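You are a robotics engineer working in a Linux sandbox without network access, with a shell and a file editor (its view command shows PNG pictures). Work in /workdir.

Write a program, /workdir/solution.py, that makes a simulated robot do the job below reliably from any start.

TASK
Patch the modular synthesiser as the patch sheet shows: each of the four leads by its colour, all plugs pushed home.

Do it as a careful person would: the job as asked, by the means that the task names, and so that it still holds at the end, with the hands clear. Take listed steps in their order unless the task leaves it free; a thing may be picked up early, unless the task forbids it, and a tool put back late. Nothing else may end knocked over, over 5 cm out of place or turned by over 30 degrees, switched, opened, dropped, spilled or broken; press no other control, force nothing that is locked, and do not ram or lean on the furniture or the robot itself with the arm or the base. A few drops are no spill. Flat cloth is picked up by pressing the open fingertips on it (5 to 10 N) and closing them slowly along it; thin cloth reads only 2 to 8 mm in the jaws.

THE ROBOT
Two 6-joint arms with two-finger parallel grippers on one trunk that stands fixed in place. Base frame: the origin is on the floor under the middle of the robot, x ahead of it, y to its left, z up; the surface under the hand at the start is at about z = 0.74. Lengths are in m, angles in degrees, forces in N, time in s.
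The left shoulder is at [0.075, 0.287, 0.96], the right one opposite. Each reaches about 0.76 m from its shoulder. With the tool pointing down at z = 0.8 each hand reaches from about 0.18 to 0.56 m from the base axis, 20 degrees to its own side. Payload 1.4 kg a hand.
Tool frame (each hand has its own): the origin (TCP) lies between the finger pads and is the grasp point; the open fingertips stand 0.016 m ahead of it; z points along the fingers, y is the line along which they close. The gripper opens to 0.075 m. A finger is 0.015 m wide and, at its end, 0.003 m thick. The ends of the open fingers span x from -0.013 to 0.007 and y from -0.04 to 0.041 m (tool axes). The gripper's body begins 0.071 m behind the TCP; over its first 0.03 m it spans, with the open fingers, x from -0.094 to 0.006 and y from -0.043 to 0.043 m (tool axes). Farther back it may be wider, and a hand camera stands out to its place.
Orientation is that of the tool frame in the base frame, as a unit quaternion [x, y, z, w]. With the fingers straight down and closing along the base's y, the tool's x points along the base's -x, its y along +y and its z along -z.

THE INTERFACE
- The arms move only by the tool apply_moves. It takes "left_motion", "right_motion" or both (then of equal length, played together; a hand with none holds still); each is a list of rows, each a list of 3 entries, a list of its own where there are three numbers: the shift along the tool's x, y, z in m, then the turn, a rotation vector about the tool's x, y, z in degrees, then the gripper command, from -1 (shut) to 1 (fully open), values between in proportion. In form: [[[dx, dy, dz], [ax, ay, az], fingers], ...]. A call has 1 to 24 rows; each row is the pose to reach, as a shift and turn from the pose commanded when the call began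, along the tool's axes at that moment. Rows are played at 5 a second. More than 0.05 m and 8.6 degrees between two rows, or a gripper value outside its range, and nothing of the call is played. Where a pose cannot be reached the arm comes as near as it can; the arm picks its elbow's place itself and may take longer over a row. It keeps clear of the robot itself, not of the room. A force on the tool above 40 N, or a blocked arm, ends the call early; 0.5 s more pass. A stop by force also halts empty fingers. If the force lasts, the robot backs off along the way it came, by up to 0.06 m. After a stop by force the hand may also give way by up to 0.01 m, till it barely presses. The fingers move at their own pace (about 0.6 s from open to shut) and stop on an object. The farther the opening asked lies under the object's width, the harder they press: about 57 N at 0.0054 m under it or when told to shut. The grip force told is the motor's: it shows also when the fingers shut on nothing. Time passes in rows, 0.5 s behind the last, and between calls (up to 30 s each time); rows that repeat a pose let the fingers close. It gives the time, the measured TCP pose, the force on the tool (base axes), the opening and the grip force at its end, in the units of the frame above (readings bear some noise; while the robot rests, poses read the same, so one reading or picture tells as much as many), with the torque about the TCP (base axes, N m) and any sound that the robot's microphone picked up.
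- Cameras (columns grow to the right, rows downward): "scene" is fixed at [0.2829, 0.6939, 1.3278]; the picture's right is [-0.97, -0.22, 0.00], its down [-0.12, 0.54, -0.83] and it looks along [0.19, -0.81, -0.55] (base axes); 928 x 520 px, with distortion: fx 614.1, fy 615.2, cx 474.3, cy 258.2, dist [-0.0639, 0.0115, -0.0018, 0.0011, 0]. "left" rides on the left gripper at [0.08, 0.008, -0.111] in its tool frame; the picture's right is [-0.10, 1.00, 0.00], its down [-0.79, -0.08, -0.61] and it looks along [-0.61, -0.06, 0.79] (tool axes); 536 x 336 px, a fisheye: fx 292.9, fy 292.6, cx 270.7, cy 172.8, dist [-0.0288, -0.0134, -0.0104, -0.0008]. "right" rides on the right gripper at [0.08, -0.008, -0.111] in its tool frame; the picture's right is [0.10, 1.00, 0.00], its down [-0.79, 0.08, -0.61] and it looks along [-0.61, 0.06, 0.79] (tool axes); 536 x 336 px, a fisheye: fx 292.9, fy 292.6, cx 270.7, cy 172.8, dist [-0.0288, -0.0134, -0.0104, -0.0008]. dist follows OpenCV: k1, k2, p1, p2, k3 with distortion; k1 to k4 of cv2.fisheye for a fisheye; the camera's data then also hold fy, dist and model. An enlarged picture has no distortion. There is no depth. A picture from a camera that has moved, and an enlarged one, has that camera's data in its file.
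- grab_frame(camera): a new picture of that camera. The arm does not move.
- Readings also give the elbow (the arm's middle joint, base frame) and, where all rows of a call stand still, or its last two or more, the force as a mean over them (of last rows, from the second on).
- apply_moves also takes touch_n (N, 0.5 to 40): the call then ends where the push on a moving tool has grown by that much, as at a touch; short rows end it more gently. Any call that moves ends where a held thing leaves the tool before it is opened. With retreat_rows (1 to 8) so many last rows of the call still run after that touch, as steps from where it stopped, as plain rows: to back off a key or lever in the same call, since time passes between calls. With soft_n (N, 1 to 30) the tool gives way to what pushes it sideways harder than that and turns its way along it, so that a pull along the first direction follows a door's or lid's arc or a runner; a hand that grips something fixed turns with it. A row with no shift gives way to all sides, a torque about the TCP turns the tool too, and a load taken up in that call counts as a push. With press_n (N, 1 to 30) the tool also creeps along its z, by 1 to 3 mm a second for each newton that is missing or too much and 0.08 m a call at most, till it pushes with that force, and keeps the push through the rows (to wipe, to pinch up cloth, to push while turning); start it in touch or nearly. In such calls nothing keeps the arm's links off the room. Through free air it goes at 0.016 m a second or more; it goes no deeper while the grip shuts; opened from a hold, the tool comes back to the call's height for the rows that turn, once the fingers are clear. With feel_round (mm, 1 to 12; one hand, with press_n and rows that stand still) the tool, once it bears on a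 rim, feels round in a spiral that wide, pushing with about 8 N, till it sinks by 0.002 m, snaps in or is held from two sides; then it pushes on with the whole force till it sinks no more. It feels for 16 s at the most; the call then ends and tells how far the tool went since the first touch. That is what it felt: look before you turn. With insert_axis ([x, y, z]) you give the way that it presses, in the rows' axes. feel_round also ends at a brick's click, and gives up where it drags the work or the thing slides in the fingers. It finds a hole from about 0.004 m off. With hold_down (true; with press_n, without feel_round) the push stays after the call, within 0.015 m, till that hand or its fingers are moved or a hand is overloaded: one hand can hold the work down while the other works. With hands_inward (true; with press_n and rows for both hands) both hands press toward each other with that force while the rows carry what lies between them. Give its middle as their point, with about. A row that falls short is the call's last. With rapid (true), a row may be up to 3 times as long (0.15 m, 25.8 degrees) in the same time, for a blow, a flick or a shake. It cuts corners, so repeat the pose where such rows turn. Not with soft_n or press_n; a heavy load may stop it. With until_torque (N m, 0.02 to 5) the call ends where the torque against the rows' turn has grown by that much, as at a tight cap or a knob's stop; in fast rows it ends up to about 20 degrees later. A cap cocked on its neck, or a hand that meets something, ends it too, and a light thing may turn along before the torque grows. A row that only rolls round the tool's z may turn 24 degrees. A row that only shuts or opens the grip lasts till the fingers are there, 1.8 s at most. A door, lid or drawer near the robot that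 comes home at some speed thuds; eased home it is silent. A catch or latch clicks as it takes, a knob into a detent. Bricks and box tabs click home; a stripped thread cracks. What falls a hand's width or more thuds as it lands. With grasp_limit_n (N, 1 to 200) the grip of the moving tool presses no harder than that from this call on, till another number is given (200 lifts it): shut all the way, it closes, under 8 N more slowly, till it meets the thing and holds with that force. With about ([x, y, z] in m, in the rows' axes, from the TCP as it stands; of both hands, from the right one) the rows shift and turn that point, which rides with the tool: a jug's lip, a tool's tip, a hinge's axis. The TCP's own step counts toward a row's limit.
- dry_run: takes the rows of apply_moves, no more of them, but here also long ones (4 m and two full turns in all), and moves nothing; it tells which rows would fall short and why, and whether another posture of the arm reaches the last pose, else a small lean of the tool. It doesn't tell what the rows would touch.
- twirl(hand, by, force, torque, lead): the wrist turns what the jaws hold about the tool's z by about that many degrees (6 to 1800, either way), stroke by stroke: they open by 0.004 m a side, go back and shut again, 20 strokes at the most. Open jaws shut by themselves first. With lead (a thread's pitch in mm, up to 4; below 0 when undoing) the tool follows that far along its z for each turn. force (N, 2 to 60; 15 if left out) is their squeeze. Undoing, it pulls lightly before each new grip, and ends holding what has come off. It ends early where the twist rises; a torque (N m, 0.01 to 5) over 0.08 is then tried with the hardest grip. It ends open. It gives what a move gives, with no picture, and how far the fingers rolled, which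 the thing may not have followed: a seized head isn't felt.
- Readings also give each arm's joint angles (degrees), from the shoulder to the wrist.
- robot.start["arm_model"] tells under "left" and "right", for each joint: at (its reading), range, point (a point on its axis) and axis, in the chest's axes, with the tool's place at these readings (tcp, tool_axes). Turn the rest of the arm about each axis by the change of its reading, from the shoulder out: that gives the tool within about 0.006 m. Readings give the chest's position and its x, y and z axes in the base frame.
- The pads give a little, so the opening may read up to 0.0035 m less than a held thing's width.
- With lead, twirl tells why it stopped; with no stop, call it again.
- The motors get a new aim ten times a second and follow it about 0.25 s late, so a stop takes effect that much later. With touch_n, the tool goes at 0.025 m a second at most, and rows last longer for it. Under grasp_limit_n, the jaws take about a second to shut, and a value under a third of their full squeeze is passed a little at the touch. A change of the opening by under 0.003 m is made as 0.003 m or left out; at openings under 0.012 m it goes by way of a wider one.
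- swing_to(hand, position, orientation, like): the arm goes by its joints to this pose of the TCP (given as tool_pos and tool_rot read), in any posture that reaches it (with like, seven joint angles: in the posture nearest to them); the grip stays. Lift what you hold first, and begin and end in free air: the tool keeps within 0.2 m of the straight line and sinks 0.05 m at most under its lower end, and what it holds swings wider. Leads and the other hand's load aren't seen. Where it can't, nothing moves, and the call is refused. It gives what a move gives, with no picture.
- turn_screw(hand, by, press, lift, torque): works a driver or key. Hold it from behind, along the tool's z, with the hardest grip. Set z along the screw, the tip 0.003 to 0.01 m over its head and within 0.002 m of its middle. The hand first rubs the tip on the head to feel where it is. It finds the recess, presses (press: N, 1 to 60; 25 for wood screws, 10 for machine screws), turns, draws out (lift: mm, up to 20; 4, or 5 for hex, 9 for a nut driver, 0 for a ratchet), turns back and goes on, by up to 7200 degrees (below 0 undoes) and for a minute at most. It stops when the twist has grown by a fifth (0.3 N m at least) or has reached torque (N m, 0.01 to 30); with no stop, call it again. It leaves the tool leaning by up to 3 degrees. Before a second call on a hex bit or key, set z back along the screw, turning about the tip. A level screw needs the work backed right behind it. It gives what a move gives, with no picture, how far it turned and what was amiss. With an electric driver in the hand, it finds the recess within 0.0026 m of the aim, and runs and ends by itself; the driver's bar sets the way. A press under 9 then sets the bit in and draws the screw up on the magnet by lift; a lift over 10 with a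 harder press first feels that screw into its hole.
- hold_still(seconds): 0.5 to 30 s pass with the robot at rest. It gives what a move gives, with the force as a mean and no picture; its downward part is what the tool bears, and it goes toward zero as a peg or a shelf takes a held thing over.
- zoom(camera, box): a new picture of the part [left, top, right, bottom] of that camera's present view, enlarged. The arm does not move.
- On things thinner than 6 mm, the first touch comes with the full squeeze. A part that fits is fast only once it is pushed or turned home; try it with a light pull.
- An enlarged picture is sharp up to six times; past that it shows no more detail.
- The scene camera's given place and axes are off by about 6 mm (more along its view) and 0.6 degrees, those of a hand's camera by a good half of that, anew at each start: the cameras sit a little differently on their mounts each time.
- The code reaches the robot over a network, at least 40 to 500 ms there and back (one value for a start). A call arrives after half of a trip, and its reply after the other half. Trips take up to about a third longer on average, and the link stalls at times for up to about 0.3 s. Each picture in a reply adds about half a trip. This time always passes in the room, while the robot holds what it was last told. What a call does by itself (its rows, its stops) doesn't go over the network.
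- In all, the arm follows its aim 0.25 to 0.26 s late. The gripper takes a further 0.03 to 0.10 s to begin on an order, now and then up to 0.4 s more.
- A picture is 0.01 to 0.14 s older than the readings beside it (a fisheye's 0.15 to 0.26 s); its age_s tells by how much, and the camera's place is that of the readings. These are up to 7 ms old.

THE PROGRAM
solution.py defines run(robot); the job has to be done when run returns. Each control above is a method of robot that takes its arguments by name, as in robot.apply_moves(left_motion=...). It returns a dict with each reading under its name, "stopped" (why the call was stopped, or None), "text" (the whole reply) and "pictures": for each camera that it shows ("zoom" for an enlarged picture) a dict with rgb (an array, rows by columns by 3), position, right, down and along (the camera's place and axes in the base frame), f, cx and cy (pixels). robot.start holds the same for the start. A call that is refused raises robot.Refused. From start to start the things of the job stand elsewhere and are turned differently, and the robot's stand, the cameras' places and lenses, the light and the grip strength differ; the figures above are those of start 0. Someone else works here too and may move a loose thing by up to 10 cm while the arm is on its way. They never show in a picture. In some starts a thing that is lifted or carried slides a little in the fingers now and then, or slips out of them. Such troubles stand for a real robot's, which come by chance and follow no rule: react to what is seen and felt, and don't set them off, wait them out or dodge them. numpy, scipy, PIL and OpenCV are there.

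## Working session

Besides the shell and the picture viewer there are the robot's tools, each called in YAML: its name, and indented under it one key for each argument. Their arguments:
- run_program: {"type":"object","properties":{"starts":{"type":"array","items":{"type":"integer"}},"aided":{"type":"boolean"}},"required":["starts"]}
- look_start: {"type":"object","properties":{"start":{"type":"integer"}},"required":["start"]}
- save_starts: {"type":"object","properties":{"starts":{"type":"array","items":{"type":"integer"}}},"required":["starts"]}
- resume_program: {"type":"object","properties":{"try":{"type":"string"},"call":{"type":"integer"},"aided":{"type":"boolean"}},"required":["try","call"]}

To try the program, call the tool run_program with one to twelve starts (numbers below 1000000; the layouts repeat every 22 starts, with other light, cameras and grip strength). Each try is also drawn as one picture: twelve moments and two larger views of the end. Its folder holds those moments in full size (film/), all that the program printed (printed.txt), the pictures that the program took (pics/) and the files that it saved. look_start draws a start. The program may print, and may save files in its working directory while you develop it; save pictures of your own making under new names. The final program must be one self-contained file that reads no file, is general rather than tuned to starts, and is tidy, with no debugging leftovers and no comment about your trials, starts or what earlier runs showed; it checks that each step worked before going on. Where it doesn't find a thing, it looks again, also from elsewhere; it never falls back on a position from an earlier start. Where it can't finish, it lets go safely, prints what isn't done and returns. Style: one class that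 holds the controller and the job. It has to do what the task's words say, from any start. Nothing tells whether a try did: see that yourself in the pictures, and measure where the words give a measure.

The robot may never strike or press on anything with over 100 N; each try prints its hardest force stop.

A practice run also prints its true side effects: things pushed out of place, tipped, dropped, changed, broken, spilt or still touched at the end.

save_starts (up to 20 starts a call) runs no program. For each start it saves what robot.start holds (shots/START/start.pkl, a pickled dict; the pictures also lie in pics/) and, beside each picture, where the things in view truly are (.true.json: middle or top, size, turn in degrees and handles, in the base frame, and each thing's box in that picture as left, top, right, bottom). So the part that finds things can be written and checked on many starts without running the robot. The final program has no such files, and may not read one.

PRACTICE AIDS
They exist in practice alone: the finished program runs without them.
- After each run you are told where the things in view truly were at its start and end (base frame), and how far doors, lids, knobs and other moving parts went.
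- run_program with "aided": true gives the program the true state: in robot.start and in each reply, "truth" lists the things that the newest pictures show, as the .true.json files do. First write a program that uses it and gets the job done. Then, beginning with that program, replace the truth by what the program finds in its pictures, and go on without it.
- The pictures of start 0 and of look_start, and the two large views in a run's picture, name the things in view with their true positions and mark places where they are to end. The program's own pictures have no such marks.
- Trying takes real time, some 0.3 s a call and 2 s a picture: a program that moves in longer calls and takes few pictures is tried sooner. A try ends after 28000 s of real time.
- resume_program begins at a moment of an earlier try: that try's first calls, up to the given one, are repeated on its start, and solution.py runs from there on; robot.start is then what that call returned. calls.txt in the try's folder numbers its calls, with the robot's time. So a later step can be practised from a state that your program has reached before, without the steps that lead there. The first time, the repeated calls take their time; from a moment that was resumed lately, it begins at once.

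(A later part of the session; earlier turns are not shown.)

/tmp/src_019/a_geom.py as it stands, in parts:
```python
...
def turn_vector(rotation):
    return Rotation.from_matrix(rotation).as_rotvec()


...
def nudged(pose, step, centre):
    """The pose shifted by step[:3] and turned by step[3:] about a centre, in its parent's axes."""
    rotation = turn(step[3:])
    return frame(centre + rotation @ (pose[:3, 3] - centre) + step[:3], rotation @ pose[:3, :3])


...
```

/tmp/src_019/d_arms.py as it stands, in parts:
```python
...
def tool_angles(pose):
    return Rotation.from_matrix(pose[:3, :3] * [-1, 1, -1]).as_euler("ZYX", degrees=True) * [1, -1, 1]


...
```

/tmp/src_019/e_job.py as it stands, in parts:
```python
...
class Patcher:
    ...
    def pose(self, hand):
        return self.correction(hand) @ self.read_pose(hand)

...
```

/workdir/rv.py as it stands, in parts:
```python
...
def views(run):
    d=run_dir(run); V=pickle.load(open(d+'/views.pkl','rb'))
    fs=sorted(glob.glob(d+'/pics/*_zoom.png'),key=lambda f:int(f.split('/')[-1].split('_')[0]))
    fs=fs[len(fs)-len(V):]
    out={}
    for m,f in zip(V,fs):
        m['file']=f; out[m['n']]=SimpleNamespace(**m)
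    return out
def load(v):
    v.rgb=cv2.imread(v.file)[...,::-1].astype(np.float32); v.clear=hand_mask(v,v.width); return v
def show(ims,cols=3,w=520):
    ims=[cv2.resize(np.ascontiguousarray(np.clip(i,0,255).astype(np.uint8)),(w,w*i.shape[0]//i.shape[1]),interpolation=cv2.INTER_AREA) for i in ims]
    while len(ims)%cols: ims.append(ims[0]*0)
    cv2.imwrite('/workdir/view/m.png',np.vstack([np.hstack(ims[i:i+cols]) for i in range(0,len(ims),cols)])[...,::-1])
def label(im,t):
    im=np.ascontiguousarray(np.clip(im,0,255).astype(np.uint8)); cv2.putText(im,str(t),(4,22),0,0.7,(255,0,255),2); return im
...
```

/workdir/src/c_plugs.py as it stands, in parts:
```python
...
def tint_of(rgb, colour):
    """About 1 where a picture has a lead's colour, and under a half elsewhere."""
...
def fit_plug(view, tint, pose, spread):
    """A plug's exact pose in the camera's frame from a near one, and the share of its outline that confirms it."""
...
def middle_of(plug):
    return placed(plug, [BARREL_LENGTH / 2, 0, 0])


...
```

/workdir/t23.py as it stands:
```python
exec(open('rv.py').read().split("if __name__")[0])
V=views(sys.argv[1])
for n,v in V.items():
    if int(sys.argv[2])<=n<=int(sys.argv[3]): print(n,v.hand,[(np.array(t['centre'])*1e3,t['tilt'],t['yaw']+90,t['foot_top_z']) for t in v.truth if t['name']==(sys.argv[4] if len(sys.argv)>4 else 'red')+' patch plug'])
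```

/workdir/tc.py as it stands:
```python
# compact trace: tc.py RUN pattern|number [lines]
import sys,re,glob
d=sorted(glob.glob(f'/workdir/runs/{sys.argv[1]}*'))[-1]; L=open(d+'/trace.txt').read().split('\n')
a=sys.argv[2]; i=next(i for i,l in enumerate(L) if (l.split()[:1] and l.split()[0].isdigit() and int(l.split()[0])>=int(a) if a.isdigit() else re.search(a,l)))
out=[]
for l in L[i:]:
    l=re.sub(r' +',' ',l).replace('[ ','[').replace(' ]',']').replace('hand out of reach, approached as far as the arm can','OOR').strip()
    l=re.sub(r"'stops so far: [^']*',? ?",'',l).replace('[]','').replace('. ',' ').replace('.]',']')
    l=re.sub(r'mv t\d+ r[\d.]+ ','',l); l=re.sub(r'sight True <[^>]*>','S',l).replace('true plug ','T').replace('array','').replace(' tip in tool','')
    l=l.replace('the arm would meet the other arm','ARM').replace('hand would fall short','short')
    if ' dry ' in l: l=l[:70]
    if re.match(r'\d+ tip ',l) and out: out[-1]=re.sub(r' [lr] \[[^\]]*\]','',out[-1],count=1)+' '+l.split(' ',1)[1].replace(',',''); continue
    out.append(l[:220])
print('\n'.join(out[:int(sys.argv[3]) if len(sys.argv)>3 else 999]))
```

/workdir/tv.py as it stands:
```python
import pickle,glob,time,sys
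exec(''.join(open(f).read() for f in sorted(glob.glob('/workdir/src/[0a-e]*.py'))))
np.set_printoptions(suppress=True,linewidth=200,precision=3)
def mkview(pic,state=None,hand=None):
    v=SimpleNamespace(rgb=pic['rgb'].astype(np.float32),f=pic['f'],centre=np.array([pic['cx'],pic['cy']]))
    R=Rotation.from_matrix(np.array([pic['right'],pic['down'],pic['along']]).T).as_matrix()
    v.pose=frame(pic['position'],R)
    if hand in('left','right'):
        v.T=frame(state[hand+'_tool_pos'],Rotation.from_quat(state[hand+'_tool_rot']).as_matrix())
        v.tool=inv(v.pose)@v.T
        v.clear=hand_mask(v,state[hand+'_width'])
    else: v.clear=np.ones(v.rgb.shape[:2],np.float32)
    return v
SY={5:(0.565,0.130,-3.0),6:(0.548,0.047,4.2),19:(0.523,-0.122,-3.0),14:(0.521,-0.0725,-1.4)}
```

View /workdir/view/m.png

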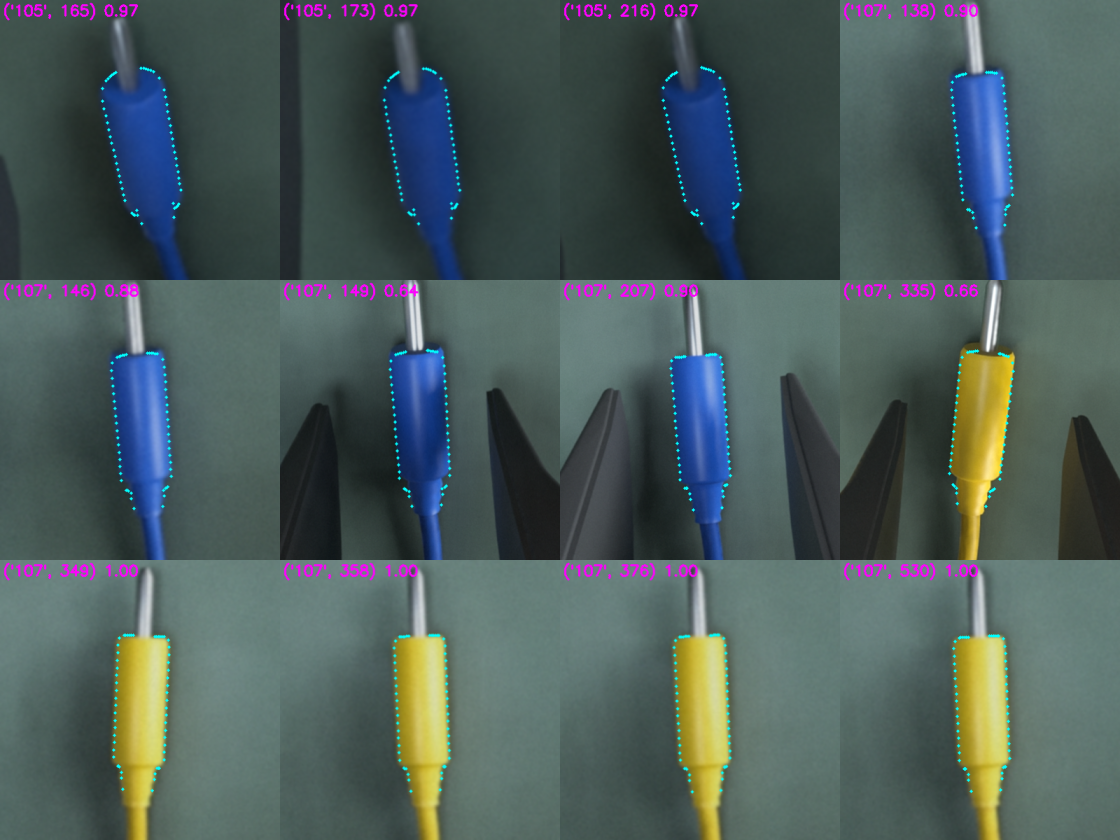

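```bash
cd /workdir && python sm.py 019_start102 | cut -c1-400;  python sm.py 019_start108 | cut -c1-300; grep -n "< regrip" runs/01[89]*/trace.txt | awk '{print $1,$(NF-3),$NF}' | sed 's/runs\///; s/\/trace.txt:[0-9]*://' | awk '{a[$1]=a[$1]" "$2 substr($3,1,1)} END{for(k in a) print k,a[k]}' | sort
```

```text
019_start102
 R@19 rC g! rC g lC g! lC g! lC g! lC g! lC g! lC g! lC g! lC g!  [205 take_plug RuntimeError('the left hand got no hold of a red plug')] 
 R@212 lC g! lC g! lC g! lC g! lC g! lC g! lC g! lC g!  [364 take_plug RuntimeError('the left hand got no hold of a red plug')] 
 R@369 lC g! lC g! lC g! lC g! lC g! lC g! lC g! lC g!  [521 take_plug RuntimeError('the left hand got no hold of a red plug')] 
 R@526 lC g! lC g! lC g! lC g! lC g! lC g! lC g! lC g!  [678 take_plug RuntimeError('the left hand got no hold of a red plug')] 
 B@683 lC g! lC g! lC g! lC g! lC g! lC g! lC g! lC g!  [836 take_plug RuntimeError('the left hand got no hold of a blue plug')] 
 B@841 lC g! lC g! lC g! lC g! lC g! lC g! lC g! lC g!  [993 take_plug RuntimeError('the left hand got no hold of a blue plug')] 
 B@998 lC g rC g! rC g! rC g! rP | l@1091 t0 h1 e0 n3 19/0.0 ok| r@1123 t4 h1 e0 n11 22/0.0 ok
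 Y@1161 rC lP rC g! rC! rC! rC! rC! rC g | r@1289 STOP@1292  STOP@1296  [1402 seat RuntimeError('a yellow plug does not go into its jack')] 
 Y@1412 rC g! rC g! rC g! rC g! rC g!  [1527 survey RuntimeError('a yellow plug is not to be seen on the table')] 
 Y@1532  [1550 survey RuntimeError('a yellow plug is not to be seen on the table')] 
 Y@1555  [1573 survey RuntimeError('a yellow plug is not to be seen on the table')] 
 G@1578 lC rP! rC g! rC g! rC g! rC g! rC g lC g | l@1728 t6 h1 e0 n1 12/0 ok g2.9 | r@1758 t3 h1 e0 n1 12/0 ok g0.3 
019_start108
 R@19 rC g lC g! lC g! lC g! lC g! lC g! lC g! lC g! lC g!  [197 take_plug RuntimeError('the left hand got no hold of a red plug')] 
 R@204 lC g! lC g! lC g! lC g! lC g! lC g! lC g! lC g!  [356 take_plug RuntimeError('the left hand got no hold of a red plug')] 
 R@361 rC g! rP lC g! lC g! lC g! lC g! lC g! lC g! lC g! lC g!  [546 take_plug RuntimeError('the left hand got no hold of a red plug')] 
 R@553 lC g! lC g! lC g! lC g! lC g! lC g! lC g! lC g!  [705 take_plug RuntimeError('the left hand got no hold of a red plug')] 
 B@710 rC g lC! lC! lC! lC! lC! lC! lC! lC!  [1000 take_plug RuntimeError('the left hand got no hold of a blue plug')] 
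 B@1008 lC! lC! lC! lC! lC! lC! lC! lC!  [1128 take_plug RuntimeError('the left hand got no hold of a blue plug')] 
 B@1133 lC! lC! lC! lC! lC! lC! lC g rC! rC! rC! rC! rC! rC! rC! rC!  [1348 take_plug RuntimeError('the right hand got no hold of a blue plug')] 
 B@1355 rC g! rC g! rC g! rC g! rC g! rC g! rC g! rC g!  [1507 take_plug RuntimeError('the right hand got no hold of a blue plug')] 
 Y@1512 lC g! lC g! lC g! lC g! lC g! lC g! lC g! lC g!  [1664 take_plug RuntimeError('the left hand got no hold of a yellow plug')] 
 Y@1669 lC g! lC g! lC g! lC g! lC g! lC g! lC g! lC g!  [1821 take_plug RuntimeError('the left hand got no hold of a yellow plug')] 
 Y@1826 lC g! lC g! lC g! lC g! lC g! lC g! lC g! lC g!  [1978 take_plug RuntimeError('the left hand got no hold of a yellow plug')] 
 Y@1983 lC g! lC g! lC g! lC g! lC g! lC g! lC g! lC g!  [2135 take_plug RuntimeError('the left hand got no hold of a yellow plug')] 
 G@2140 lC rP lC g! lC g! lC g | l@2240 t19 h1 e8 n34 29/-3.5 NO t19 h2 e0 n34 29/-3.5 NO t19 h3 e0 n34 29/-3.5 NO [2403 aim RuntimeError('the left hand did not get where it was sent')] 
018_start0  41T 69T
018_start0156  runs/018_start0/trace.txt:248:156T
018_start0185  runs/018_start0/trace.txt:289:185F
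018_start0216  runs/018_start0/trace.txt:329:216T
018_start0367  runs/018_start0/trace.txt:584:367F
018_start0388  runs/018_start0/trace.txt:613:388T
018_start0535  runs/018_start0/trace.txt:860:535T
018_start15  41T 69T
018_start15149  runs/018_start15/trace.txt:239:149T
018_start15177  runs/018_start15/trace.txt:278:177T
018_start15311  runs/018_start15/trace.txt:497:311T
018_start15439  runs/018_start15/trace.txt:710:439F
018_start5  41T 64T
018_start5159  runs/018_start5/trace.txt:265:159T
018_start5187  runs/018_start5/trace.txt:304:187T
018_start5263  runs/018_start5/trace.txt:452:263T
018_start5291  runs/018_start5/trace.txt:491:291T
018_start5420  runs/018_start5/trace.txt:716:420T
018_start9  41T 72T
018_start9150  runs/018_start9/trace.txt:236:150T
018_start9181  runs/018_start9/trace.txt:278:181T
018_start9298  runs/018_start9/trace.txt:469:298T
018_start9413  runs/018_start9/trace.txt:712:413T
018_start9447  runs/018_start9/trace.txt:758:447F
019_start101  42T 70T
019_start102  38F 61T 86F
019_start1021021  runs/019_start102/trace.txt:1460:1021T
019_start102103  runs/019_start102/trace.txt:134:103F
019_start1021042  runs/019_start102/trace.txt:1492:1042F
019_start1021060  runs/019_start102/trace.txt:1519:1060F
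019_start1021077  runs/019_start102/trace.txt:1544:1077F
019_start102120  runs/019_start102/trace.txt:159:120F
019_start1021213  runs/019_start102/trace.txt:1762:1213F
019_start1021287  runs/019_start102/trace.txt:1856:1287T
019_start102137  runs/019_start102/trace.txt:184:137F
019_start1021431  runs/019_start102/trace.txt:2039:1431F
019_start1021451  runs/019_start102/trace.txt:2067:1451F
019_start1021471  runs/019_start102/trace.txt:2095:1471F
019_start1021490  runs/019_start102/trace.txt:2122:1490F
019_start1021509  runs/019_start102/trace.txt:2149:1509F
019_start102154  runs/019_start102/trace.txt:209:154F
019_start1021622  runs/019_start102/trace.txt:2258:1622F
019_start1021641  runs/019_start102/trace.txt:2285:1641F
019_start1021660  runs/019_start102/trace.txt:2312:1660F
019_start1021679  runs/019_start102/trace.txt:2339:1679F
019_start1021702  runs/019_start102/trace.txt:2370:1702T
019_start102171  runs/019_start102/trace.txt:234:171F
019_start1021727  runs/019_start102/trace.txt:2407:1727T
019_start102188  runs/019_start102/trace.txt:259:188F
019_start102205  runs/019_start102/trace.txt:284:205F
019_start102231  runs/019_start102/trace.txt:324:231F
019_start102250  runs/019_start102/trace.txt:351:250F
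019_start102269  runs/019_start102/trace.txt:378:269F
019_start102288  runs/019_start102/trace.txt:405:288F
019_start102307  runs/019_start102/trace.txt:432:307F
019_start102326  runs/019_start102/trace.txt:459:326F
019_start102345  runs/019_start102/trace.txt:486:345F
019_start102364  runs/019_start102/trace.txt:513:364F
019_start102388  runs/019_start102/trace.txt:550:388F
019_start102407  runs/019_start102/trace.txt:577:407F
019_start102426  runs/019_start102/trace.txt:604:426F
019_start102445  runs/019_start102/trace.txt:631:445F
019_start102464  runs/019_start102/trace.txt:658:464F
019_start102483  runs/019_start102/trace.txt:685:483F
019_start102502  runs/019_start102/trace.txt:712:502F
019_start102521  runs/019_start102/trace.txt:739:521F
019_start102545  runs/019_start102/trace.txt:776:545F
019_start102564  runs/019_start102/trace.txt:803:564F
019_start102583  runs/019_start102/trace.txt:830:583F
019_start102602  runs/019_start102/trace.txt:857:602F
019_start102621  runs/019_start102/trace.txt:884:621F
019_start102640  runs/019_start102/trace.txt:911:640F
019_start102659  runs/019_start102/trace.txt:938:659F
019_start102678  runs/019_start102/trace.txt:965:678F
019_start102703  runs/019_start102/trace.txt:1004:703F
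019_start102722  runs/019_start102/trace.txt:1031:722F
019_start102741  runs/019_start102/trace.txt:1058:741F
019_start102760  runs/019_start102/trace.txt:1085:760F
019_start102779  runs/019_start102/trace.txt:1112:779F
019_start102798  runs/019_start102/trace.txt:1139:798F
019_start102817  runs/019_start102/trace.txt:1166:817F
019_start102836  runs/019_start102/trace.txt:1193:836F
019_start102860  runs/019_start102/trace.txt:1230:860F
019_start102879  runs/019_start102/trace.txt:1257:879F
019_start102898  runs/019_start102/trace.txt:1284:898F
019_start102917  runs/019_start102/trace.txt:1311:917F
019_start102936  runs/019_start102/trace.txt:1338:936F
019_start102955  runs/019_start102/trace.txt:1365:955F
019_start102974  runs/019_start102/trace.txt:1392:974F
019_start102993  runs/019_start102/trace.txt:1419:993F
019_start104  42T 68T
019_start104143  runs/019_start104/trace.txt:207:143T
019_start104176  runs/019_start104/trace.txt:252:176F
019_start104222  runs/019_start104/trace.txt:317:222T
019_start104343  runs/019_start104/trace.txt:498:343F
019_start104374  runs/019_start104/trace.txt:545:374T
019_start104398  runs/019_start104/trace.txt:580:398F
019_start104537  runs/019_start104/trace.txt:807:537T
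019_start105  42T 71T
019_start107  42T 64T
019_start107196  runs/019_start107/trace.txt:272:196F
019_start107236  runs/019_start107/trace.txt:323:236F
019_start107258  runs/019_start107/trace.txt:353:258T
019_start107639  runs/019_start107/trace.txt:812:639F
019_start107661  runs/019_start107/trace.txt:842:661T
019_start107748  runs/019_start107/trace.txt:981:748T
019_start107783  runs/019_start107/trace.txt:1028:783F
019_start107805  runs/019_start107/trace.txt:1059:805T
019_start108  57T 76F 94F
019_start108112  runs/019_start108/trace.txt:133:112F
019_start1081247  runs/019_start108/trace.txt:1598:1247T
019_start108129  runs/019_start108/trace.txt:158:129F
019_start1081374  runs/019_start108/trace.txt:1765:1374F
019_start1081393  runs/019_start108/trace.txt:1792:1393F
019_start1081412  runs/019_start108/trace.txt:1819:1412F
019_start1081431  runs/019_start108/trace.txt:1846:1431F
019_start1081450  runs/019_start108/trace.txt:1873:1450F
019_start108146  runs/019_start108/trace.txt:183:146F
019_start1081469  runs/019_start108/trace.txt:1900:1469F
019_start1081488  runs/019_start108/trace.txt:1927:1488F
019_start1081507  runs/019_start108/trace.txt:1954:1507F
019_start1081531  runs/019_start108/trace.txt:1992:1531F
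019_start1081550  runs/019_start108/trace.txt:2019:1550F
019_start1081569  runs/019_start108/trace.txt:2046:1569F
019_start1081588  runs/019_start108/trace.txt:2073:1588F
019_start1081607  runs/019_start108/trace.txt:2100:1607F
019_start1081626  runs/019_start108/trace.txt:2127:1626F
019_start108163  runs/019_start108/trace.txt:208:163F
019_start1081645  runs/019_start108/trace.txt:2154:1645F
019_start1081664  runs/019_start108/trace.txt:2181:1664F
019_start1081688  runs/019_start108/trace.txt:2218:1688F
019_start1081707  runs/019_start108/trace.txt:2245:1707F
019_start1081726  runs/019_start108/trace.txt:2272:1726F
019_start1081745  runs/019_start108/trace.txt:2299:1745F
019_start1081764  runs/019_start108/trace.txt:2326:1764F
019_start1081783  runs/019_start108/trace.txt:2353:1783F
019_start108180  runs/019_start108/trace.txt:233:180F
019_start1081802  runs/019_start108/trace.txt:2380:1802F
019_start1081821  runs/019_start108/trace.txt:2407:1821F
019_start1081845  runs/019_start108/trace.txt:2444:1845F
019_start1081864  runs/019_start108/trace.txt:2471:1864F
019_start1081883  runs/019_start108/trace.txt:2498:1883F
019_start1081902  runs/019_start108/trace.txt:2525:1902F
019_start1081921  runs/019_start108/trace.txt:2552:1921F
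019_start1081940  runs/019_start108/trace.txt:2579:1940F
019_start1081959  runs/019_start108/trace.txt:2606:1959F
019_start108197  runs/019_start108/trace.txt:258:197F
019_start1081978  runs/019_start108/trace.txt:2633:1978F
019_start1082002  runs/019_start108/trace.txt:2670:2002F
019_start1082021  runs/019_start108/trace.txt:2697:2021F
019_start1082040  runs/019_start108/trace.txt:2724:2040F
019_start1082059  runs/019_start108/trace.txt:2751:2059F
019_start1082078  runs/019_start108/trace.txt:2778:2078F
019_start1082097  runs/019_start108/trace.txt:2805:2097F
019_start1082116  runs/019_start108/trace.txt:2832:2116F
019_start1082135  runs/019_start108/trace.txt:2859:2135F
019_start1082198  runs/019_start108/trace.txt:2947:2198F
019_start1082217  runs/019_start108/trace.txt:2975:2217F
019_start108223  runs/019_start108/trace.txt:298:223F
019_start1082239  runs/019_start108/trace.txt:3006:2239T
019_start108242  runs/019_start108/trace.txt:325:242F
019_start108261  runs/019_start108/trace.txt:352:261F
019_start108280  runs/019_start108/trace.txt:379:280F
019_start108299  runs/019_start108/trace.txt:406:299F
019_start108318  runs/019_start108/trace.txt:433:318F
019_start108337  runs/019_start108/trace.txt:460:337F
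019_start108356  runs/019_start108/trace.txt:487:356F
019_start108380  runs/019_start108/trace.txt:524:380F
019_start108419  runs/019_start108/trace.txt:575:419F
019_start108443  runs/019_start108/trace.txt:609:443F
019_start108461  runs/019_start108/trace.txt:635:461F
019_start108478  runs/019_start108/trace.txt:660:478F
019_start108495  runs/019_start108/trace.txt:685:495F
019_start108512  runs/019_start108/trace.txt:710:512F
019_start108529  runs/019_start108/trace.txt:735:529F
019_start108546  runs/019_start108/trace.txt:760:546F
019_start108572  runs/019_start108/trace.txt:800:572F
019_start108591  runs/019_start108/trace.txt:827:591F
019_start108610  runs/019_start108/trace.txt:854:610F
019_start108629  runs/019_start108/trace.txt:881:629F
019_start108648  runs/019_start108/trace.txt:908:648F
019_start108667  runs/019_start108/trace.txt:935:667F
019_start108686  runs/019_start108/trace.txt:962:686F
019_start108705  runs/019_start108/trace.txt:989:705F
019_start108748  runs/019_start108/trace.txt:1036:748T
019_start109  44F 88T
019_start109166  runs/019_start109/trace.txt:236:166T
019_start109195  runs/019_start109/trace.txt:276:195T
019_start109322  runs/019_start109/trace.txt:468:322T
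```

```bash
cd /workdir && python tc.py 019_start102 93 22; echo; python tc.py 019_start108 100 24; python t23.py 019_start102 94 104 | cut -c1-200; python rv.py 019_start102 4 260 94-104 >/dev/null; cp view/m.png /tmp/a.png; python rv.py 019_start108 4 260 100-113; python -c "
import cv2,numpy as np
cv2.imwrite('view/m.png',np.vstack([cv2.imread('/tmp/a.png')[:260],cv2.imread('view/m.png')[:260]]))"
```

```text
93 5 l [310.2 25 771] [-28.4 2.6 -0.9] F[0.3 0.5 0.4] w30.0 g0
94 plug_near <[289.2 42 747.5] h-28> err [-12 0.3 2.2] -0 tilt -1.6 true 0
96 3 l [308.5 22.4 758.1] [-28.7 2.4 -1] F[0 1.2 3.2] w30.0 g0
96 > shut_on left red <[289.2 42 747.5] h-28>
97 4 l [308.4 20.9 758.2] [-28.5 2.7 -1.4] F[0 0.2 2.4] w9.2 g58
98 inspect True [28.5 -0 9.7] axis -1.8 0.1
98 < shut_on True
98 < pick True
98 > free_spot left arr
98 < free_spot <[260 60 745.1] h15>
98 > set_down left <[260 60 745.1] h15>
100 12 l [302.2 51.3 770.2] [14.3 3 -2.8] F[-0.2 0.3 0.2] w9.2 g59
101 4 l [303.2 50.4 758.2] [14.3 3.1 -2.9] F[-0.4 -0.5 3.2] w9.2 g58
101 < set_down <[281.2 57.1 745.3] h15>
101 > regrip left red <[281.2 57.1 745.3] h15>
101 > leave_plug left
102 2 l [305.6 47.4 759.1] [14.8 3.4 -3.9] F[-1.8 0.4 3] w30.0 g0
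103 3 l [305.4 47.7 806.5] [14.9 3.2 -3.8] F[0.6 -0.4 -0.1] w30.3 g0
103 < regrip False
103 > survey red 1
104 7 l [337.9 113.5 999.1] [-0.3 0.3 -1.6] F[-1.8 0.8 -0.6] w30.3 g0
105 < survey [[<[287.1 43.5 744.8] h-24>],arr]

101 5 l [306.6 61.8 769.9] [-24.1 2.5 0.3] F[0.6 0 0.4] w30.0 g0
102 plug_near <[286.3 71.7 747.7] h-26> err [-10.7 -1.7 2.4] -1 tilt -1.9 true 1
104 3 l [305.4 62.5 756.4] [-24 2.2 0.5] F[-1.2 -0.1 2.9] w30.0 g0
104 > shut_on left red <[286.3 71.7 747.7] h-26>
105 4 l [305.5 62.7 756.4] [-24 2.2 0.5] F[0.1 0.5 1.6] w9.1 g58
106 inspect True [26.9 0.2 9.5] axis -2.0 -0.1
106 < shut_on True
106 < pick True
106 > free_spot left arr
106 < free_spot <[260 100 745.1] h0>
106 > set_down left <[260 100 745.1] h0>
107 dry left short: row 6 (row 6: ARM; short by 0.038 m and 36.0 degre
109 8 l [302.6 95.2 767.9] [1.3 4.5 -0.9] F[-0.2 -0.4 0.3] w9.1 g58
110 4 l [301.8 96 756.5] [1.4 4.3 -0.7] F[-0.9 0.2 3] w9.1 g58
110 < set_down <[281.3 99 745.9] h-0>
110 > regrip left red <[281.3 99 745.9] h-0>
110 > leave_plug left
111 2 l [303 93.6 756.9] [1.8 4.5 -1.1] F[0.2 -0.6 2.2] w30.0 g0
112 3 l [301.2 94.9 805.5] [1.8 4.3 -1] F[-0.2 -0.4 -1.2] w30.0 g0
112 < regrip False
112 > survey red 1
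113 7 l [338.1 116.9 1000.2] [1.5 0.1 0.2] F[-2.6 1 -2.1] w30.0 g0
114 < survey [[<[288.4 72.2 745] h-25>],arr]
114 > pick left red <[288.4 72.2 745] h-25> carrying_grasp
94 left [(array([310.,  37., 745.]), 90, -28.0, [0.74, 0.751]), (array([ 279., -136.,  757.]), 88, -11.0, [0.75, 0.763])]
98 left [(array([309.,  34., 746.]), 90, -28.0, [0.74, 0.751]), (array([ 279., -136.,  757.]), 88, -11.0, [0.75, 0.763])]
[102, 106]
```

View /workdir/view/m.png

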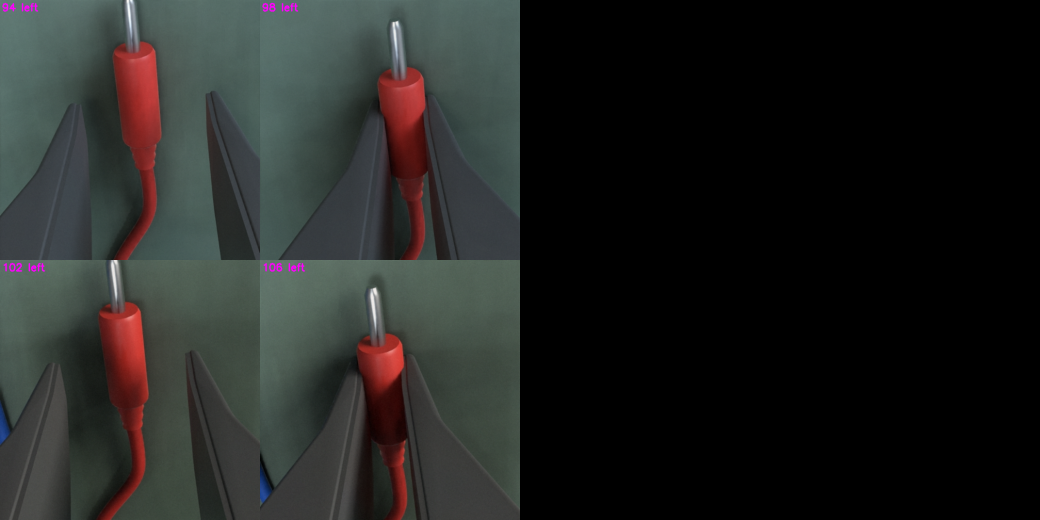

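```bash
cd /workdir && python tc.py 019_start102 1278 44; echo; python tc.py 019_start108 2232 34
```

```text
1278 dry left short: row 1 (row 1: ARM; short by 0.008 m and 0.0 degre
1280 11 r [282.3 -112 765.3] [-11.8 0.1 1.6] F[0.6 1.4 -0.5] w9.2 g58
1281 4 r [283.2 -111.8 756.8] [-11.9 0.2 1.7] F[-0.9 -0.3 4.4] w9.2 g58
1281 < set_down <[263.3 -111.7 746.2] h-13>
1281 > regrip right yellow <[263.3 -111.7 746.2] h-13>
1283 2 r [283.1 -112.3 756.8] [-12.4 0.1 1.6] F[-0.1 -0.4 3.8] w13.7 g2
1284 6 r [289.1 -115.4 758.9] [-10.6 -28.4 2.7] F[-0.4 0.7 1.2] w13.3 g2
1285 2 r [288.8 -115.2 756.9] [-10.8 -29 2.2] F[-1.1 -1.1 5.1] w13.3 g2
1285 > shut_on right yellow <[263.3 -111.7 746.2] h-13>
1286 4 r [289 -113.7 757.4] [-10.8 -29 2.8] F[1.6 0.6 3.7] w9.2 g58
1287 inspect True [22.7 -0.3 27.2] axis 30.4 0.1
1287 < shut_on True
1287 < regrip True
1287 > plug_in yellow
1287 > bring_lead right [-12 15 0]
1288 21 l [420.3 84.3 880.5] [-24.4 65.1 -1.7] F[-0.5 -0.3 0.5] w8.9 g58 r [460.5 -65.7 867.1] [28.6 61.1 -5] F[0 -0.8 0.3] w8.9 g58
1289 2 r [452.4 -53.5 865.9] [26.5 61 -0.6] F[0.4 -0.3 -0.2] w8.9 g58
1289 > seat right yellow [-12 15 0]
1290 2 r [452.4 -53.5 865.8] [26.5 61 -0.6] F[0.3 -0.2 0.3] w8.9 g58
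1291 S pitch 1.1 tip [-57.4 16.1 26] T[459 -57 848] tilt 10
1291 > find_hole right yellow [-12 15 0] [0,0,0]
1291 > aim right yellow [-12 15 0]
1292 4 r [491 -48.8 855.7] [26.9 61.8 -0.6] F[-0.3 -0.1 -0.7] w8.9 g58 stopped in row 4 (right hand): the arm was blocked; the commanded pose is now the measured one ['stopped in row 4 (right hand): the arm was blocked; 
1293 2 r [496 -53.8 855.7] [28.1 61.8 -2.6] F[-0.4 -0.1 0.4] w9.2 g58 
1294 inspect True [22.7 -0.4 27.2] axis 30.4 0.4
1295 sight None <[516.4 -69.4 800.4] h-0> pitch -0.2 tip [-14.3 19.1 16.2] T[502 -55 838] tilt 9
1296 3 r [500.9 -55.6 853.7] [27.5 63.7 -2.7] F[11.8 -13.2 1.4] w8.9 g58 stopped in row 3 (right hand): the arm was blocked; the commanded pose is now the measured one ['stopped in row 3 (right hand): the arm was blocked
1297 sight None <[516.2 -69.1 800.7] h-1> pitch -1.7 tip [-8.1 17.5 14.1] T[507 -57 836] tilt 7
1298 3 r [497.5 -56.2 849.3] [26.9 63.2 -1.8] F[-0.3 -1.7 1.8] w9.2 g58 
1299 sight None <[515.3 -67.9 799.7] h-0> pitch -1.2 tip [-11 15.8 10.7] T[505 -59 832] tilt 8
1300 3 r [498.2 -58.6 848.2] [26.8 62.9 -2.2] F[0.9 0.1 1.7] w8.9 g58 
1301 sight None <[515.2 -68.3 799.6] h-0> pitch -1.0 tip [-10.3 13.5 9.7] T[505 -61 831] tilt 8
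1302 2 r [497.2 -57.7 847] [27.4 62.9 -2.7] F[-0.5 0 2.8] w9.2 g58 
1303 sight None <[514.5 -67 799.3] h-0> pitch -1.2 tip [-10.5 13.1 8.7] T[505 -61 830] tilt 8
1304 2 r [494.8 -57.3 844.4] [27.9 61.9 -2.9] F[1.6 -0.3 1.6] w9.2 g58 
1305 sight None <[514.4 -66.9 799.4] h-0> pitch -0.4 tip [-13.4 13 5.9] T[502 -61 828] tilt 9
1305 < aim [901.5 432.8 -0]
1306 8 r [492.7 -59 837.2] [28.3 61 -2.9] F[-3.3 -2.2 7.6] w9.2 g58 
1307 sight None <[514 -67.2 798] h-0> pitch 0.3 tip [-15.8 11.5 -0.1] T[500 -62 822] tilt 10
1308 5 r [496.2 -56.9 837] [28 60.4 -2.6] F[-3.7 -2 9.2] w9.2 g58 
1309 sight None <[514.5 -67.5 797.8] h-0> pitch 0.8 tip [-13.2 13.8 -0.2] T[503 -60 822] tilt 10
1310 5 r [500.4 -55.1 837.3] [27.8 60.5 -2.4] F[-3.7 -2.4 7.9] w9.2 g58 
1311 sight None <[514.8 -68.4 798.1] h-0> pitch 0.7 tip [-9.3 16.5 -0.2] T[507 -57 822] tilt 10
1312 5 r [501.9 -54 837.2] [28 60.3 -2.7] F[-4.9 -2.3 9.3] w8.9 g58 

2232 8 l [282.3 98.1 764.8] [1.4 2.6 -0] F[-0.5 -0.1 -0.2] w8.7 g58
2233 4 l [282.7 97.7 756.6] [1.4 2.5 0.1] F[-0.6 1.9 5] w8.7 g58
2233 < set_down <[259.9 101.2 746.5] h-0>
2233 > regrip left green <[259.9 101.2 746.5] h-0>
2235 2 l [282.6 98.3 757.8] [1.5 2.4 0.1] F[-0.2 0.2 -0.1] w13.7 g1
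2236 6 l [285.8 99.8 756.4] [1.1 -27.8 1] F[-0.8 -0.5 1.3] w13.7 g1
2237 2 l [285.4 99.8 754.9] [1.1 -27.6 1.1] F[-1 0.5 3.9] w14.1 g0
2237 > shut_on left green <[259.9 101.2 746.5] h-0>
2238 4 l [284.9 99.7 754.9] [1 -27.9 0.8] F[0.8 0.2 2.9] w8.7 g58
2239 inspect True [23.6 -0.2 27.5] axis 30.0 0.0
2239 < shut_on True
2239 < regrip True
2239 > plug_in green
2239 > bring_lead left [-12 -75 0]
2240 21 l [450.9 -9.2 866.7] [-21.5 61.6 -2.2] F[-0.5 0.3 1.1] w8.7 g58 r [418.4 -148.3 874.6] [17.7 59.2 4] F[0.5 1 0.3] w9.1 g58
2240 > seat left green [-12 -75 0]
2241 2 l [450.9 -9.2 866.6] [-21.5 61.6 -2.2] F[0 -0.8 0.3] w8.7 g58
2242 S pitch 0.4 tip [-54.2 -76.4 26.1] T[456 -6 849] tilt 19
2242 > find_hole left green [-12 -75 0] [0,0,0]
2242 > aim left green [-12 -75 0]
2243 4 l [491.1 -7.8 853.5] [-21.5 62.3 -2.1] F[-0.7 1.2 -0.1] w8.7 g58
2244 inspect True [22.5 -0.3 26.8] axis 30.0 0.4
2245 sight None <[511.4 63.8 799.5] h0> pitch -0.1 tip [-14.2 -76 14] T[496 -5 836] tilt 19
2246 3 l [490.4 -6 844] [-21.4 62.3 -2] F[-0.1 -0.2 1.3] w8.7 g58
2247 sight None <[511.1 64 799.6] h0> pitch 0.0 tip [-14.8 -74.2 4.5] T[495 -3 826] tilt 20
2247 < aim [907.3 -420.6 -0]
2248 8 [-21.8 61.3 -1.7] F[-2.1 1.6 4.4] w8.7 g59 tip [-14.6 -73 -2.6] (([496. -2. 821]) 21)
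2249 sight None <[510.8 64.5 798.5] h0> pitch 0.6 tip [-14.3 -73.5 -1.3] T[496 -2 821] tilt 21
2249 < find_hole True
2249 > ease_in left [-12 -75 0]
2250 5 [-21.5 61.4 -2] F[-1.8 0.2 7.3] w8.7 g58 tip [-14.5 -73.6 -2.2] (([496. -2. 821]) 21)
2251 sight None <[510.3 64.6 797.5] h0> pitch 0.4 tip [-14 -73.7 -1.2] T[496 -2 821] tilt 21
2252 6 [-21.8 59.5 -1.6] F[-2 1.9 9.9] w8.7 g58 tip [-12.5 -74.7 -3.2] (([497. -3. 820]) 23)
2253 sight None <[509.6 64.6 796.1] h0> pitch 0.2 tip [-11.8 -74.7 -1.8] T[497 -3 820] tilt 23
```

```bash
cd /workdir && python rv.py 019_start102 4 300 1287-1300 1545-1548
```

```text
[1287, 1291, 1294, 1295, 1297, 1299, 1546, 1547]
```

View /workdir/view/m.png

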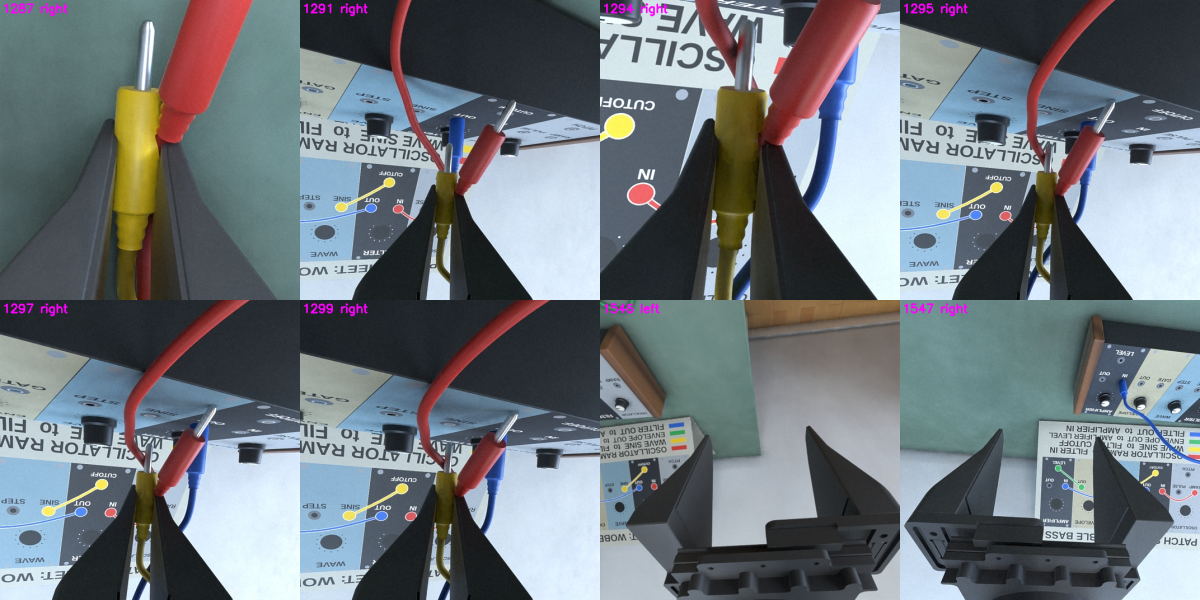

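```bash
cd /workdir && cat > /tmp/v.py <<'E'
exec(open('rv.py').read().split("if __name__")[0])
V=views('019_start108')
for n in (2231,2239,2242,2244,2249,2253):
    if n in V: print(n,[(t['name'][:9],t['centre'],t['yaw'],t['tilt'],t['foot_top_z']) for t in V[n].truth if t['name'] in('green patch plug','modular synthesiser')])
print(V[2249].truth[0].keys())
ns=[n for n in V if 2225<=n<=2247]; print(ns)
show([label(load(V[n]).rgb,n) for n in ns[-6:]],3,380)
E
python /tmp/v.py
```

```text
2239 [('green pat', [0.281, 0.102, 0.755], -82.0, 108, [0.741, 0.769]), ('green pat', [0.288, -0.044, 0.757], -100.0, 92, [0.75, 0.764]), ('modular s', [0.517, 0.068, 0.77], -90.0, 0, [0.74, 0.8])]
2242 [('green pat', [0.456, -0.006, 0.849], -137.0, 19, [0.824, 0.874]), ('green pat', [0.431, -0.146, 0.86], -59.0, 3, [0.836, 0.884]), ('modular s', [0.517, 0.068, 0.77], -90.0, 0, [0.74, 0.8])]
2244 [('green pat', [0.496, -0.005, 0.836], -137.0, 19, [0.811, 0.861]), ('green pat', [0.431, -0.146, 0.86], -59.0, 3, [0.836, 0.884]), ('modular s', [0.517, 0.068, 0.77], -90.0, 0, [0.74, 0.8])]
2249 [('green pat', [0.496, -0.002, 0.821], -136.0, 21, [0.796, 0.845]), ('green pat', [0.431, -0.146, 0.86], -58.0, 3, [0.836, 0.884]), ('modular s', [0.517, 0.068, 0.77], -90.0, 0, [0.74, 0.8])]
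2253 [('green pat', [0.497, -0.003, 0.82], -136.0, 23, [0.795, 0.845]), ('green pat', [0.431, -0.146, 0.86], -51.0, 3, [0.836, 0.884]), ('modular s', [0.517, 0.068, 0.77], -90.0, 0, [0.74, 0.8])]
dict_keys(['name', 'centre', 'corners', 'top_z'])
[2225, 2229, 2239, 2242, 2244, 2245, 2247]
```

View /workdir/view/m.png

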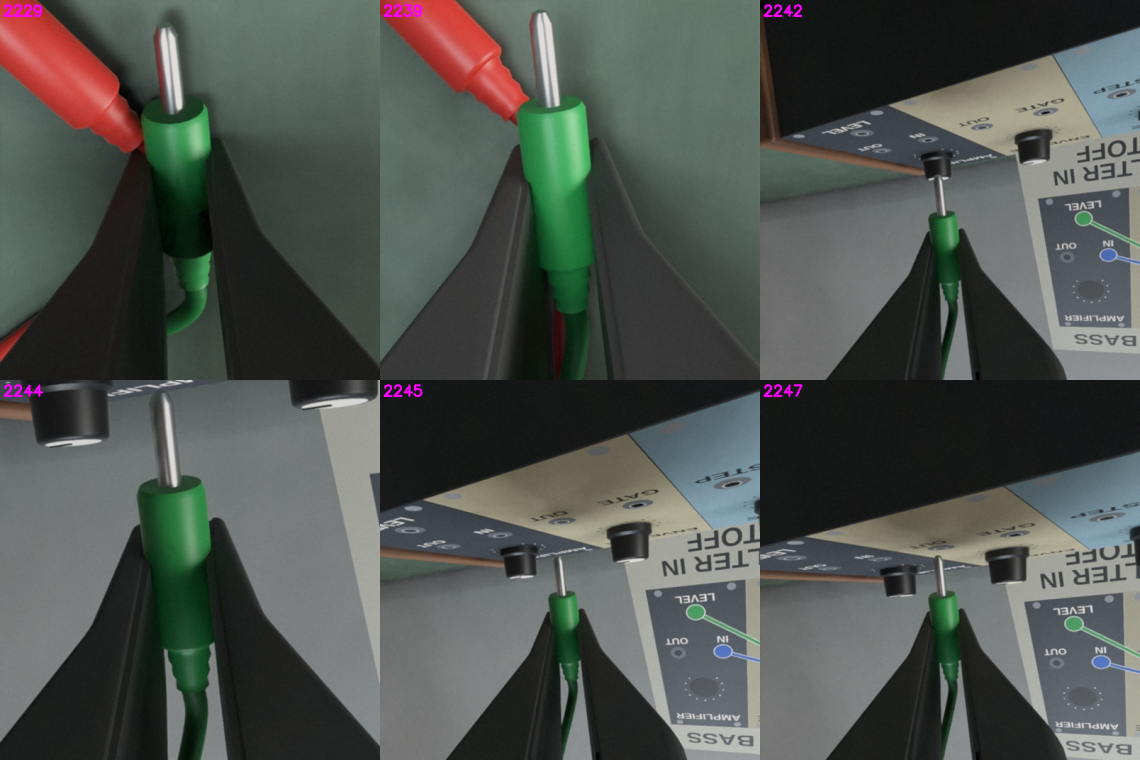

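```bash
cd /workdir && cat > t26.py <<'E'
# in-hand pitch from the own camera, against the truth
exec(open('rv.py').read().split("if __name__")[0])
import os
def icases():
    out=[]
    for d in sorted(glob.glob('runs/01[3-9]_*'))+sorted(glob.glob('runs/0[2-9]*')):
        run=d.split('/')[1]
        if not os.path.exists(d+'/views.pkl') or run[:3] in('020','021'): continue
        V=views(run); seen=set()
        for l in open(d+'/trace.txt'):
            w=l.split()
            if len(w)>2 and w[1]=='inspect' and int(w[0]) in V:
                v=V[int(w[0])]
                if v.held is None: continue
                tool=v.pose@v.tool; plug=tool@v.held; pitch=tool_angles(tool)[1]
                T=min([t for t in v.truth if 'patch plug' in t['name']],key=lambda t:norm(t['centre']-middle_of(plug)),default=None)
                if T is None: continue
                if pitch<-22 and tool[2,3]<0.77: err=(T['tilt']-90)+np.degrees(np.arcsin(plug[2,0])); kind='table'
                elif pitch>45:
                    kind='panel'; err=None
                else: continue
                key=(kind,v.hand,T['name'],T['tilt'])
                if key in seen: continue
                seen.add(key); out.append((run,v,T['name'].split()[0],kind,err,T['tilt']))
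    return out
def measure(v,c,leans,sp):
    tint=tint_of(v.rgb,c); R=[]
    for lean in leans:
        g=v.tool@nudged(v.held,np.r_[0,0,0,np.radians(lean)*v.held[:3,1]],np.array([0,0,0.011]))
        p,s=fit_plug(v,tint,g,[0.004,0.0006,0.001,1e-4,sp,0.03]); d=np.degrees(turn_vector(inv(v.tool@v.held)[:3,:3]@p[:3,:3]))[1]; R.append((round(s,2),round(d,1)))
    return R
if __name__=='__main__':
    for run,v,c,kind,err,tilt in icases():
        if kind=='table' and (abs(err)>4 or v.n%7==0) or kind=='panel' and tilt>7:
            load(v); print(run[:3],run[9:],v.n,c[0],kind,'true',tilt if err is None else round(err),*['%.2f/%.0f'%r for r in measure(v,c,(-20,-10,0,10,20),0.15)]); del v.rgb,v.clear
E
python t26.py
```

```text
014 15 69 r table true 9 0.21/-19 0.34/-9 0.41/2 0.38/10 0.41/20
014 15 92 r table true 7 0.28/-19 0.36/-9 0.40/2 0.40/10 0.50/15
014 3 81 r table true 9 0.31/-19 0.45/-8 0.53/2 0.53/10 0.52/18
014 3 85 r panel true 10 0.29/-19 0.33/-9 0.41/2 0.43/10 0.41/18
014 3 103 r panel true 11 0.28/-19 0.43/-10 0.50/1 0.41/9 0.43/19
014 5 64 r table true 17 0.28/-19 0.48/-9 0.48/-1 0.53/7 0.52/17
014 5 68 r panel true 18 0.22/-19 0.38/-10 0.40/-1 0.47/10 0.52/19
014 9 144 r table true 8 0.47/-18 0.55/-5 0.66/6 0.57/9 0.60/24
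014 9 157 r panel true 9 0.34/-18 0.53/-10 0.60/-1 0.66/8 0.59/18
014 9 166 r panel true 10 0.31/-20 0.45/-10 0.57/-1 0.59/8 0.62/18
014 9 175 r panel true 11 0.28/-19 0.50/-9 0.55/-0 0.62/8 0.60/19
016 5 64 r table true 7 0.33/-20 0.38/-7 0.36/1 0.52/9 0.47/21
016 5 68 r panel true 8 0.45/-21 0.45/-7 0.47/2 0.66/9 0.57/21
018 0 216 b table true 6 0.40/-19 0.48/-10 0.62/-0 0.64/11 0.60/18
018 0 251 b panel true 8 0.31/-18 0.34/-9 0.43/1 0.45/8 0.41/21
018 5 64 r table true 6 0.33/-20 0.33/-8 0.38/2 0.48/10 0.47/20
018 5 420 g table true 1 0.31/-19 0.48/-7 0.43/1 0.53/8 0.48/21
018 9 266 y table true 2 0.28/-18 0.36/-8 0.38/3 0.41/9 0.36/21
018 9 298 y table true 10 0.43/-19 0.64/-9 0.71/1 0.72/11 0.74/23
018 9 303 y panel true 12 0.43/-20 0.41/-7 0.53/1 0.64/9 0.50/21
018 9 413 g table true 0 0.45/-19 0.52/-7 0.47/2 0.53/9 0.57/22
019 101 42 r table true 1 0.47/-18 0.66/-6 0.71/5 0.60/10 0.62/23
019 101 70 r table true 0 0.41/-18 0.48/-7 0.52/1 0.45/9 0.40/23
019 102 1287 y table true 8 0.59/-18 0.59/-8 0.66/1 0.53/9 0.47/17
019 102 1294 y panel true 9 0.57/-17 0.57/-7 0.64/2 0.52/10 0.53/19
019 102 1382 y panel true 10 0.48/-18 0.62/-7 0.69/2 0.66/12 0.62/19
019 102 1727 g table true 5 0.41/-20 0.45/-8 0.62/3 0.53/9 0.50/20
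019 104 42 r table true 0 0.48/-14 0.59/-4 0.62/2 0.53/9 0.48/21
019 104 396 y table true 8 0.48/-19 0.50/-12 0.57/2 0.60/11 0.74/20
019 105 42 r table true 0 0.34/-16 0.41/-6 0.40/2 0.52/9 0.47/21
019 107 42 r table true 0 0.28/-18 0.38/-7 0.52/3 0.41/8 0.40/21
019 107 739 g table true 4 0.36/-19 0.40/-8 0.48/2 0.50/8 0.50/20
019 107 805 g table true 6 0.34/-19 0.43/-8 0.47/2 0.55/7 0.53/22
019 108 441 r table true 2 0.33/-20 0.45/-9 0.29/2 0.36/8 0.36/19
019 108 2239 g table true 18 0.33/-19 0.48/-9 0.43/-0 0.48/12 0.47/20
019 108 2244 g panel true 19 0.36/-19 0.52/-9 0.45/1 0.52/11 0.48/20
019 108 2298 g panel true 62 0.19/-21 0.12/-10 0.26/-1 0.21/9 0.22/20
019 109 42 r table true -1 0.28/-20 0.57/-6 0.69/1 0.72/12 0.71/20
019 109 195 b table true 6 0.31/-20 0.43/-8 0.53/2 0.55/13 0.57/20
019 109 322 y table true 4 0.33/-19 0.48/-8 0.66/3 0.59/10 0.55/22
```

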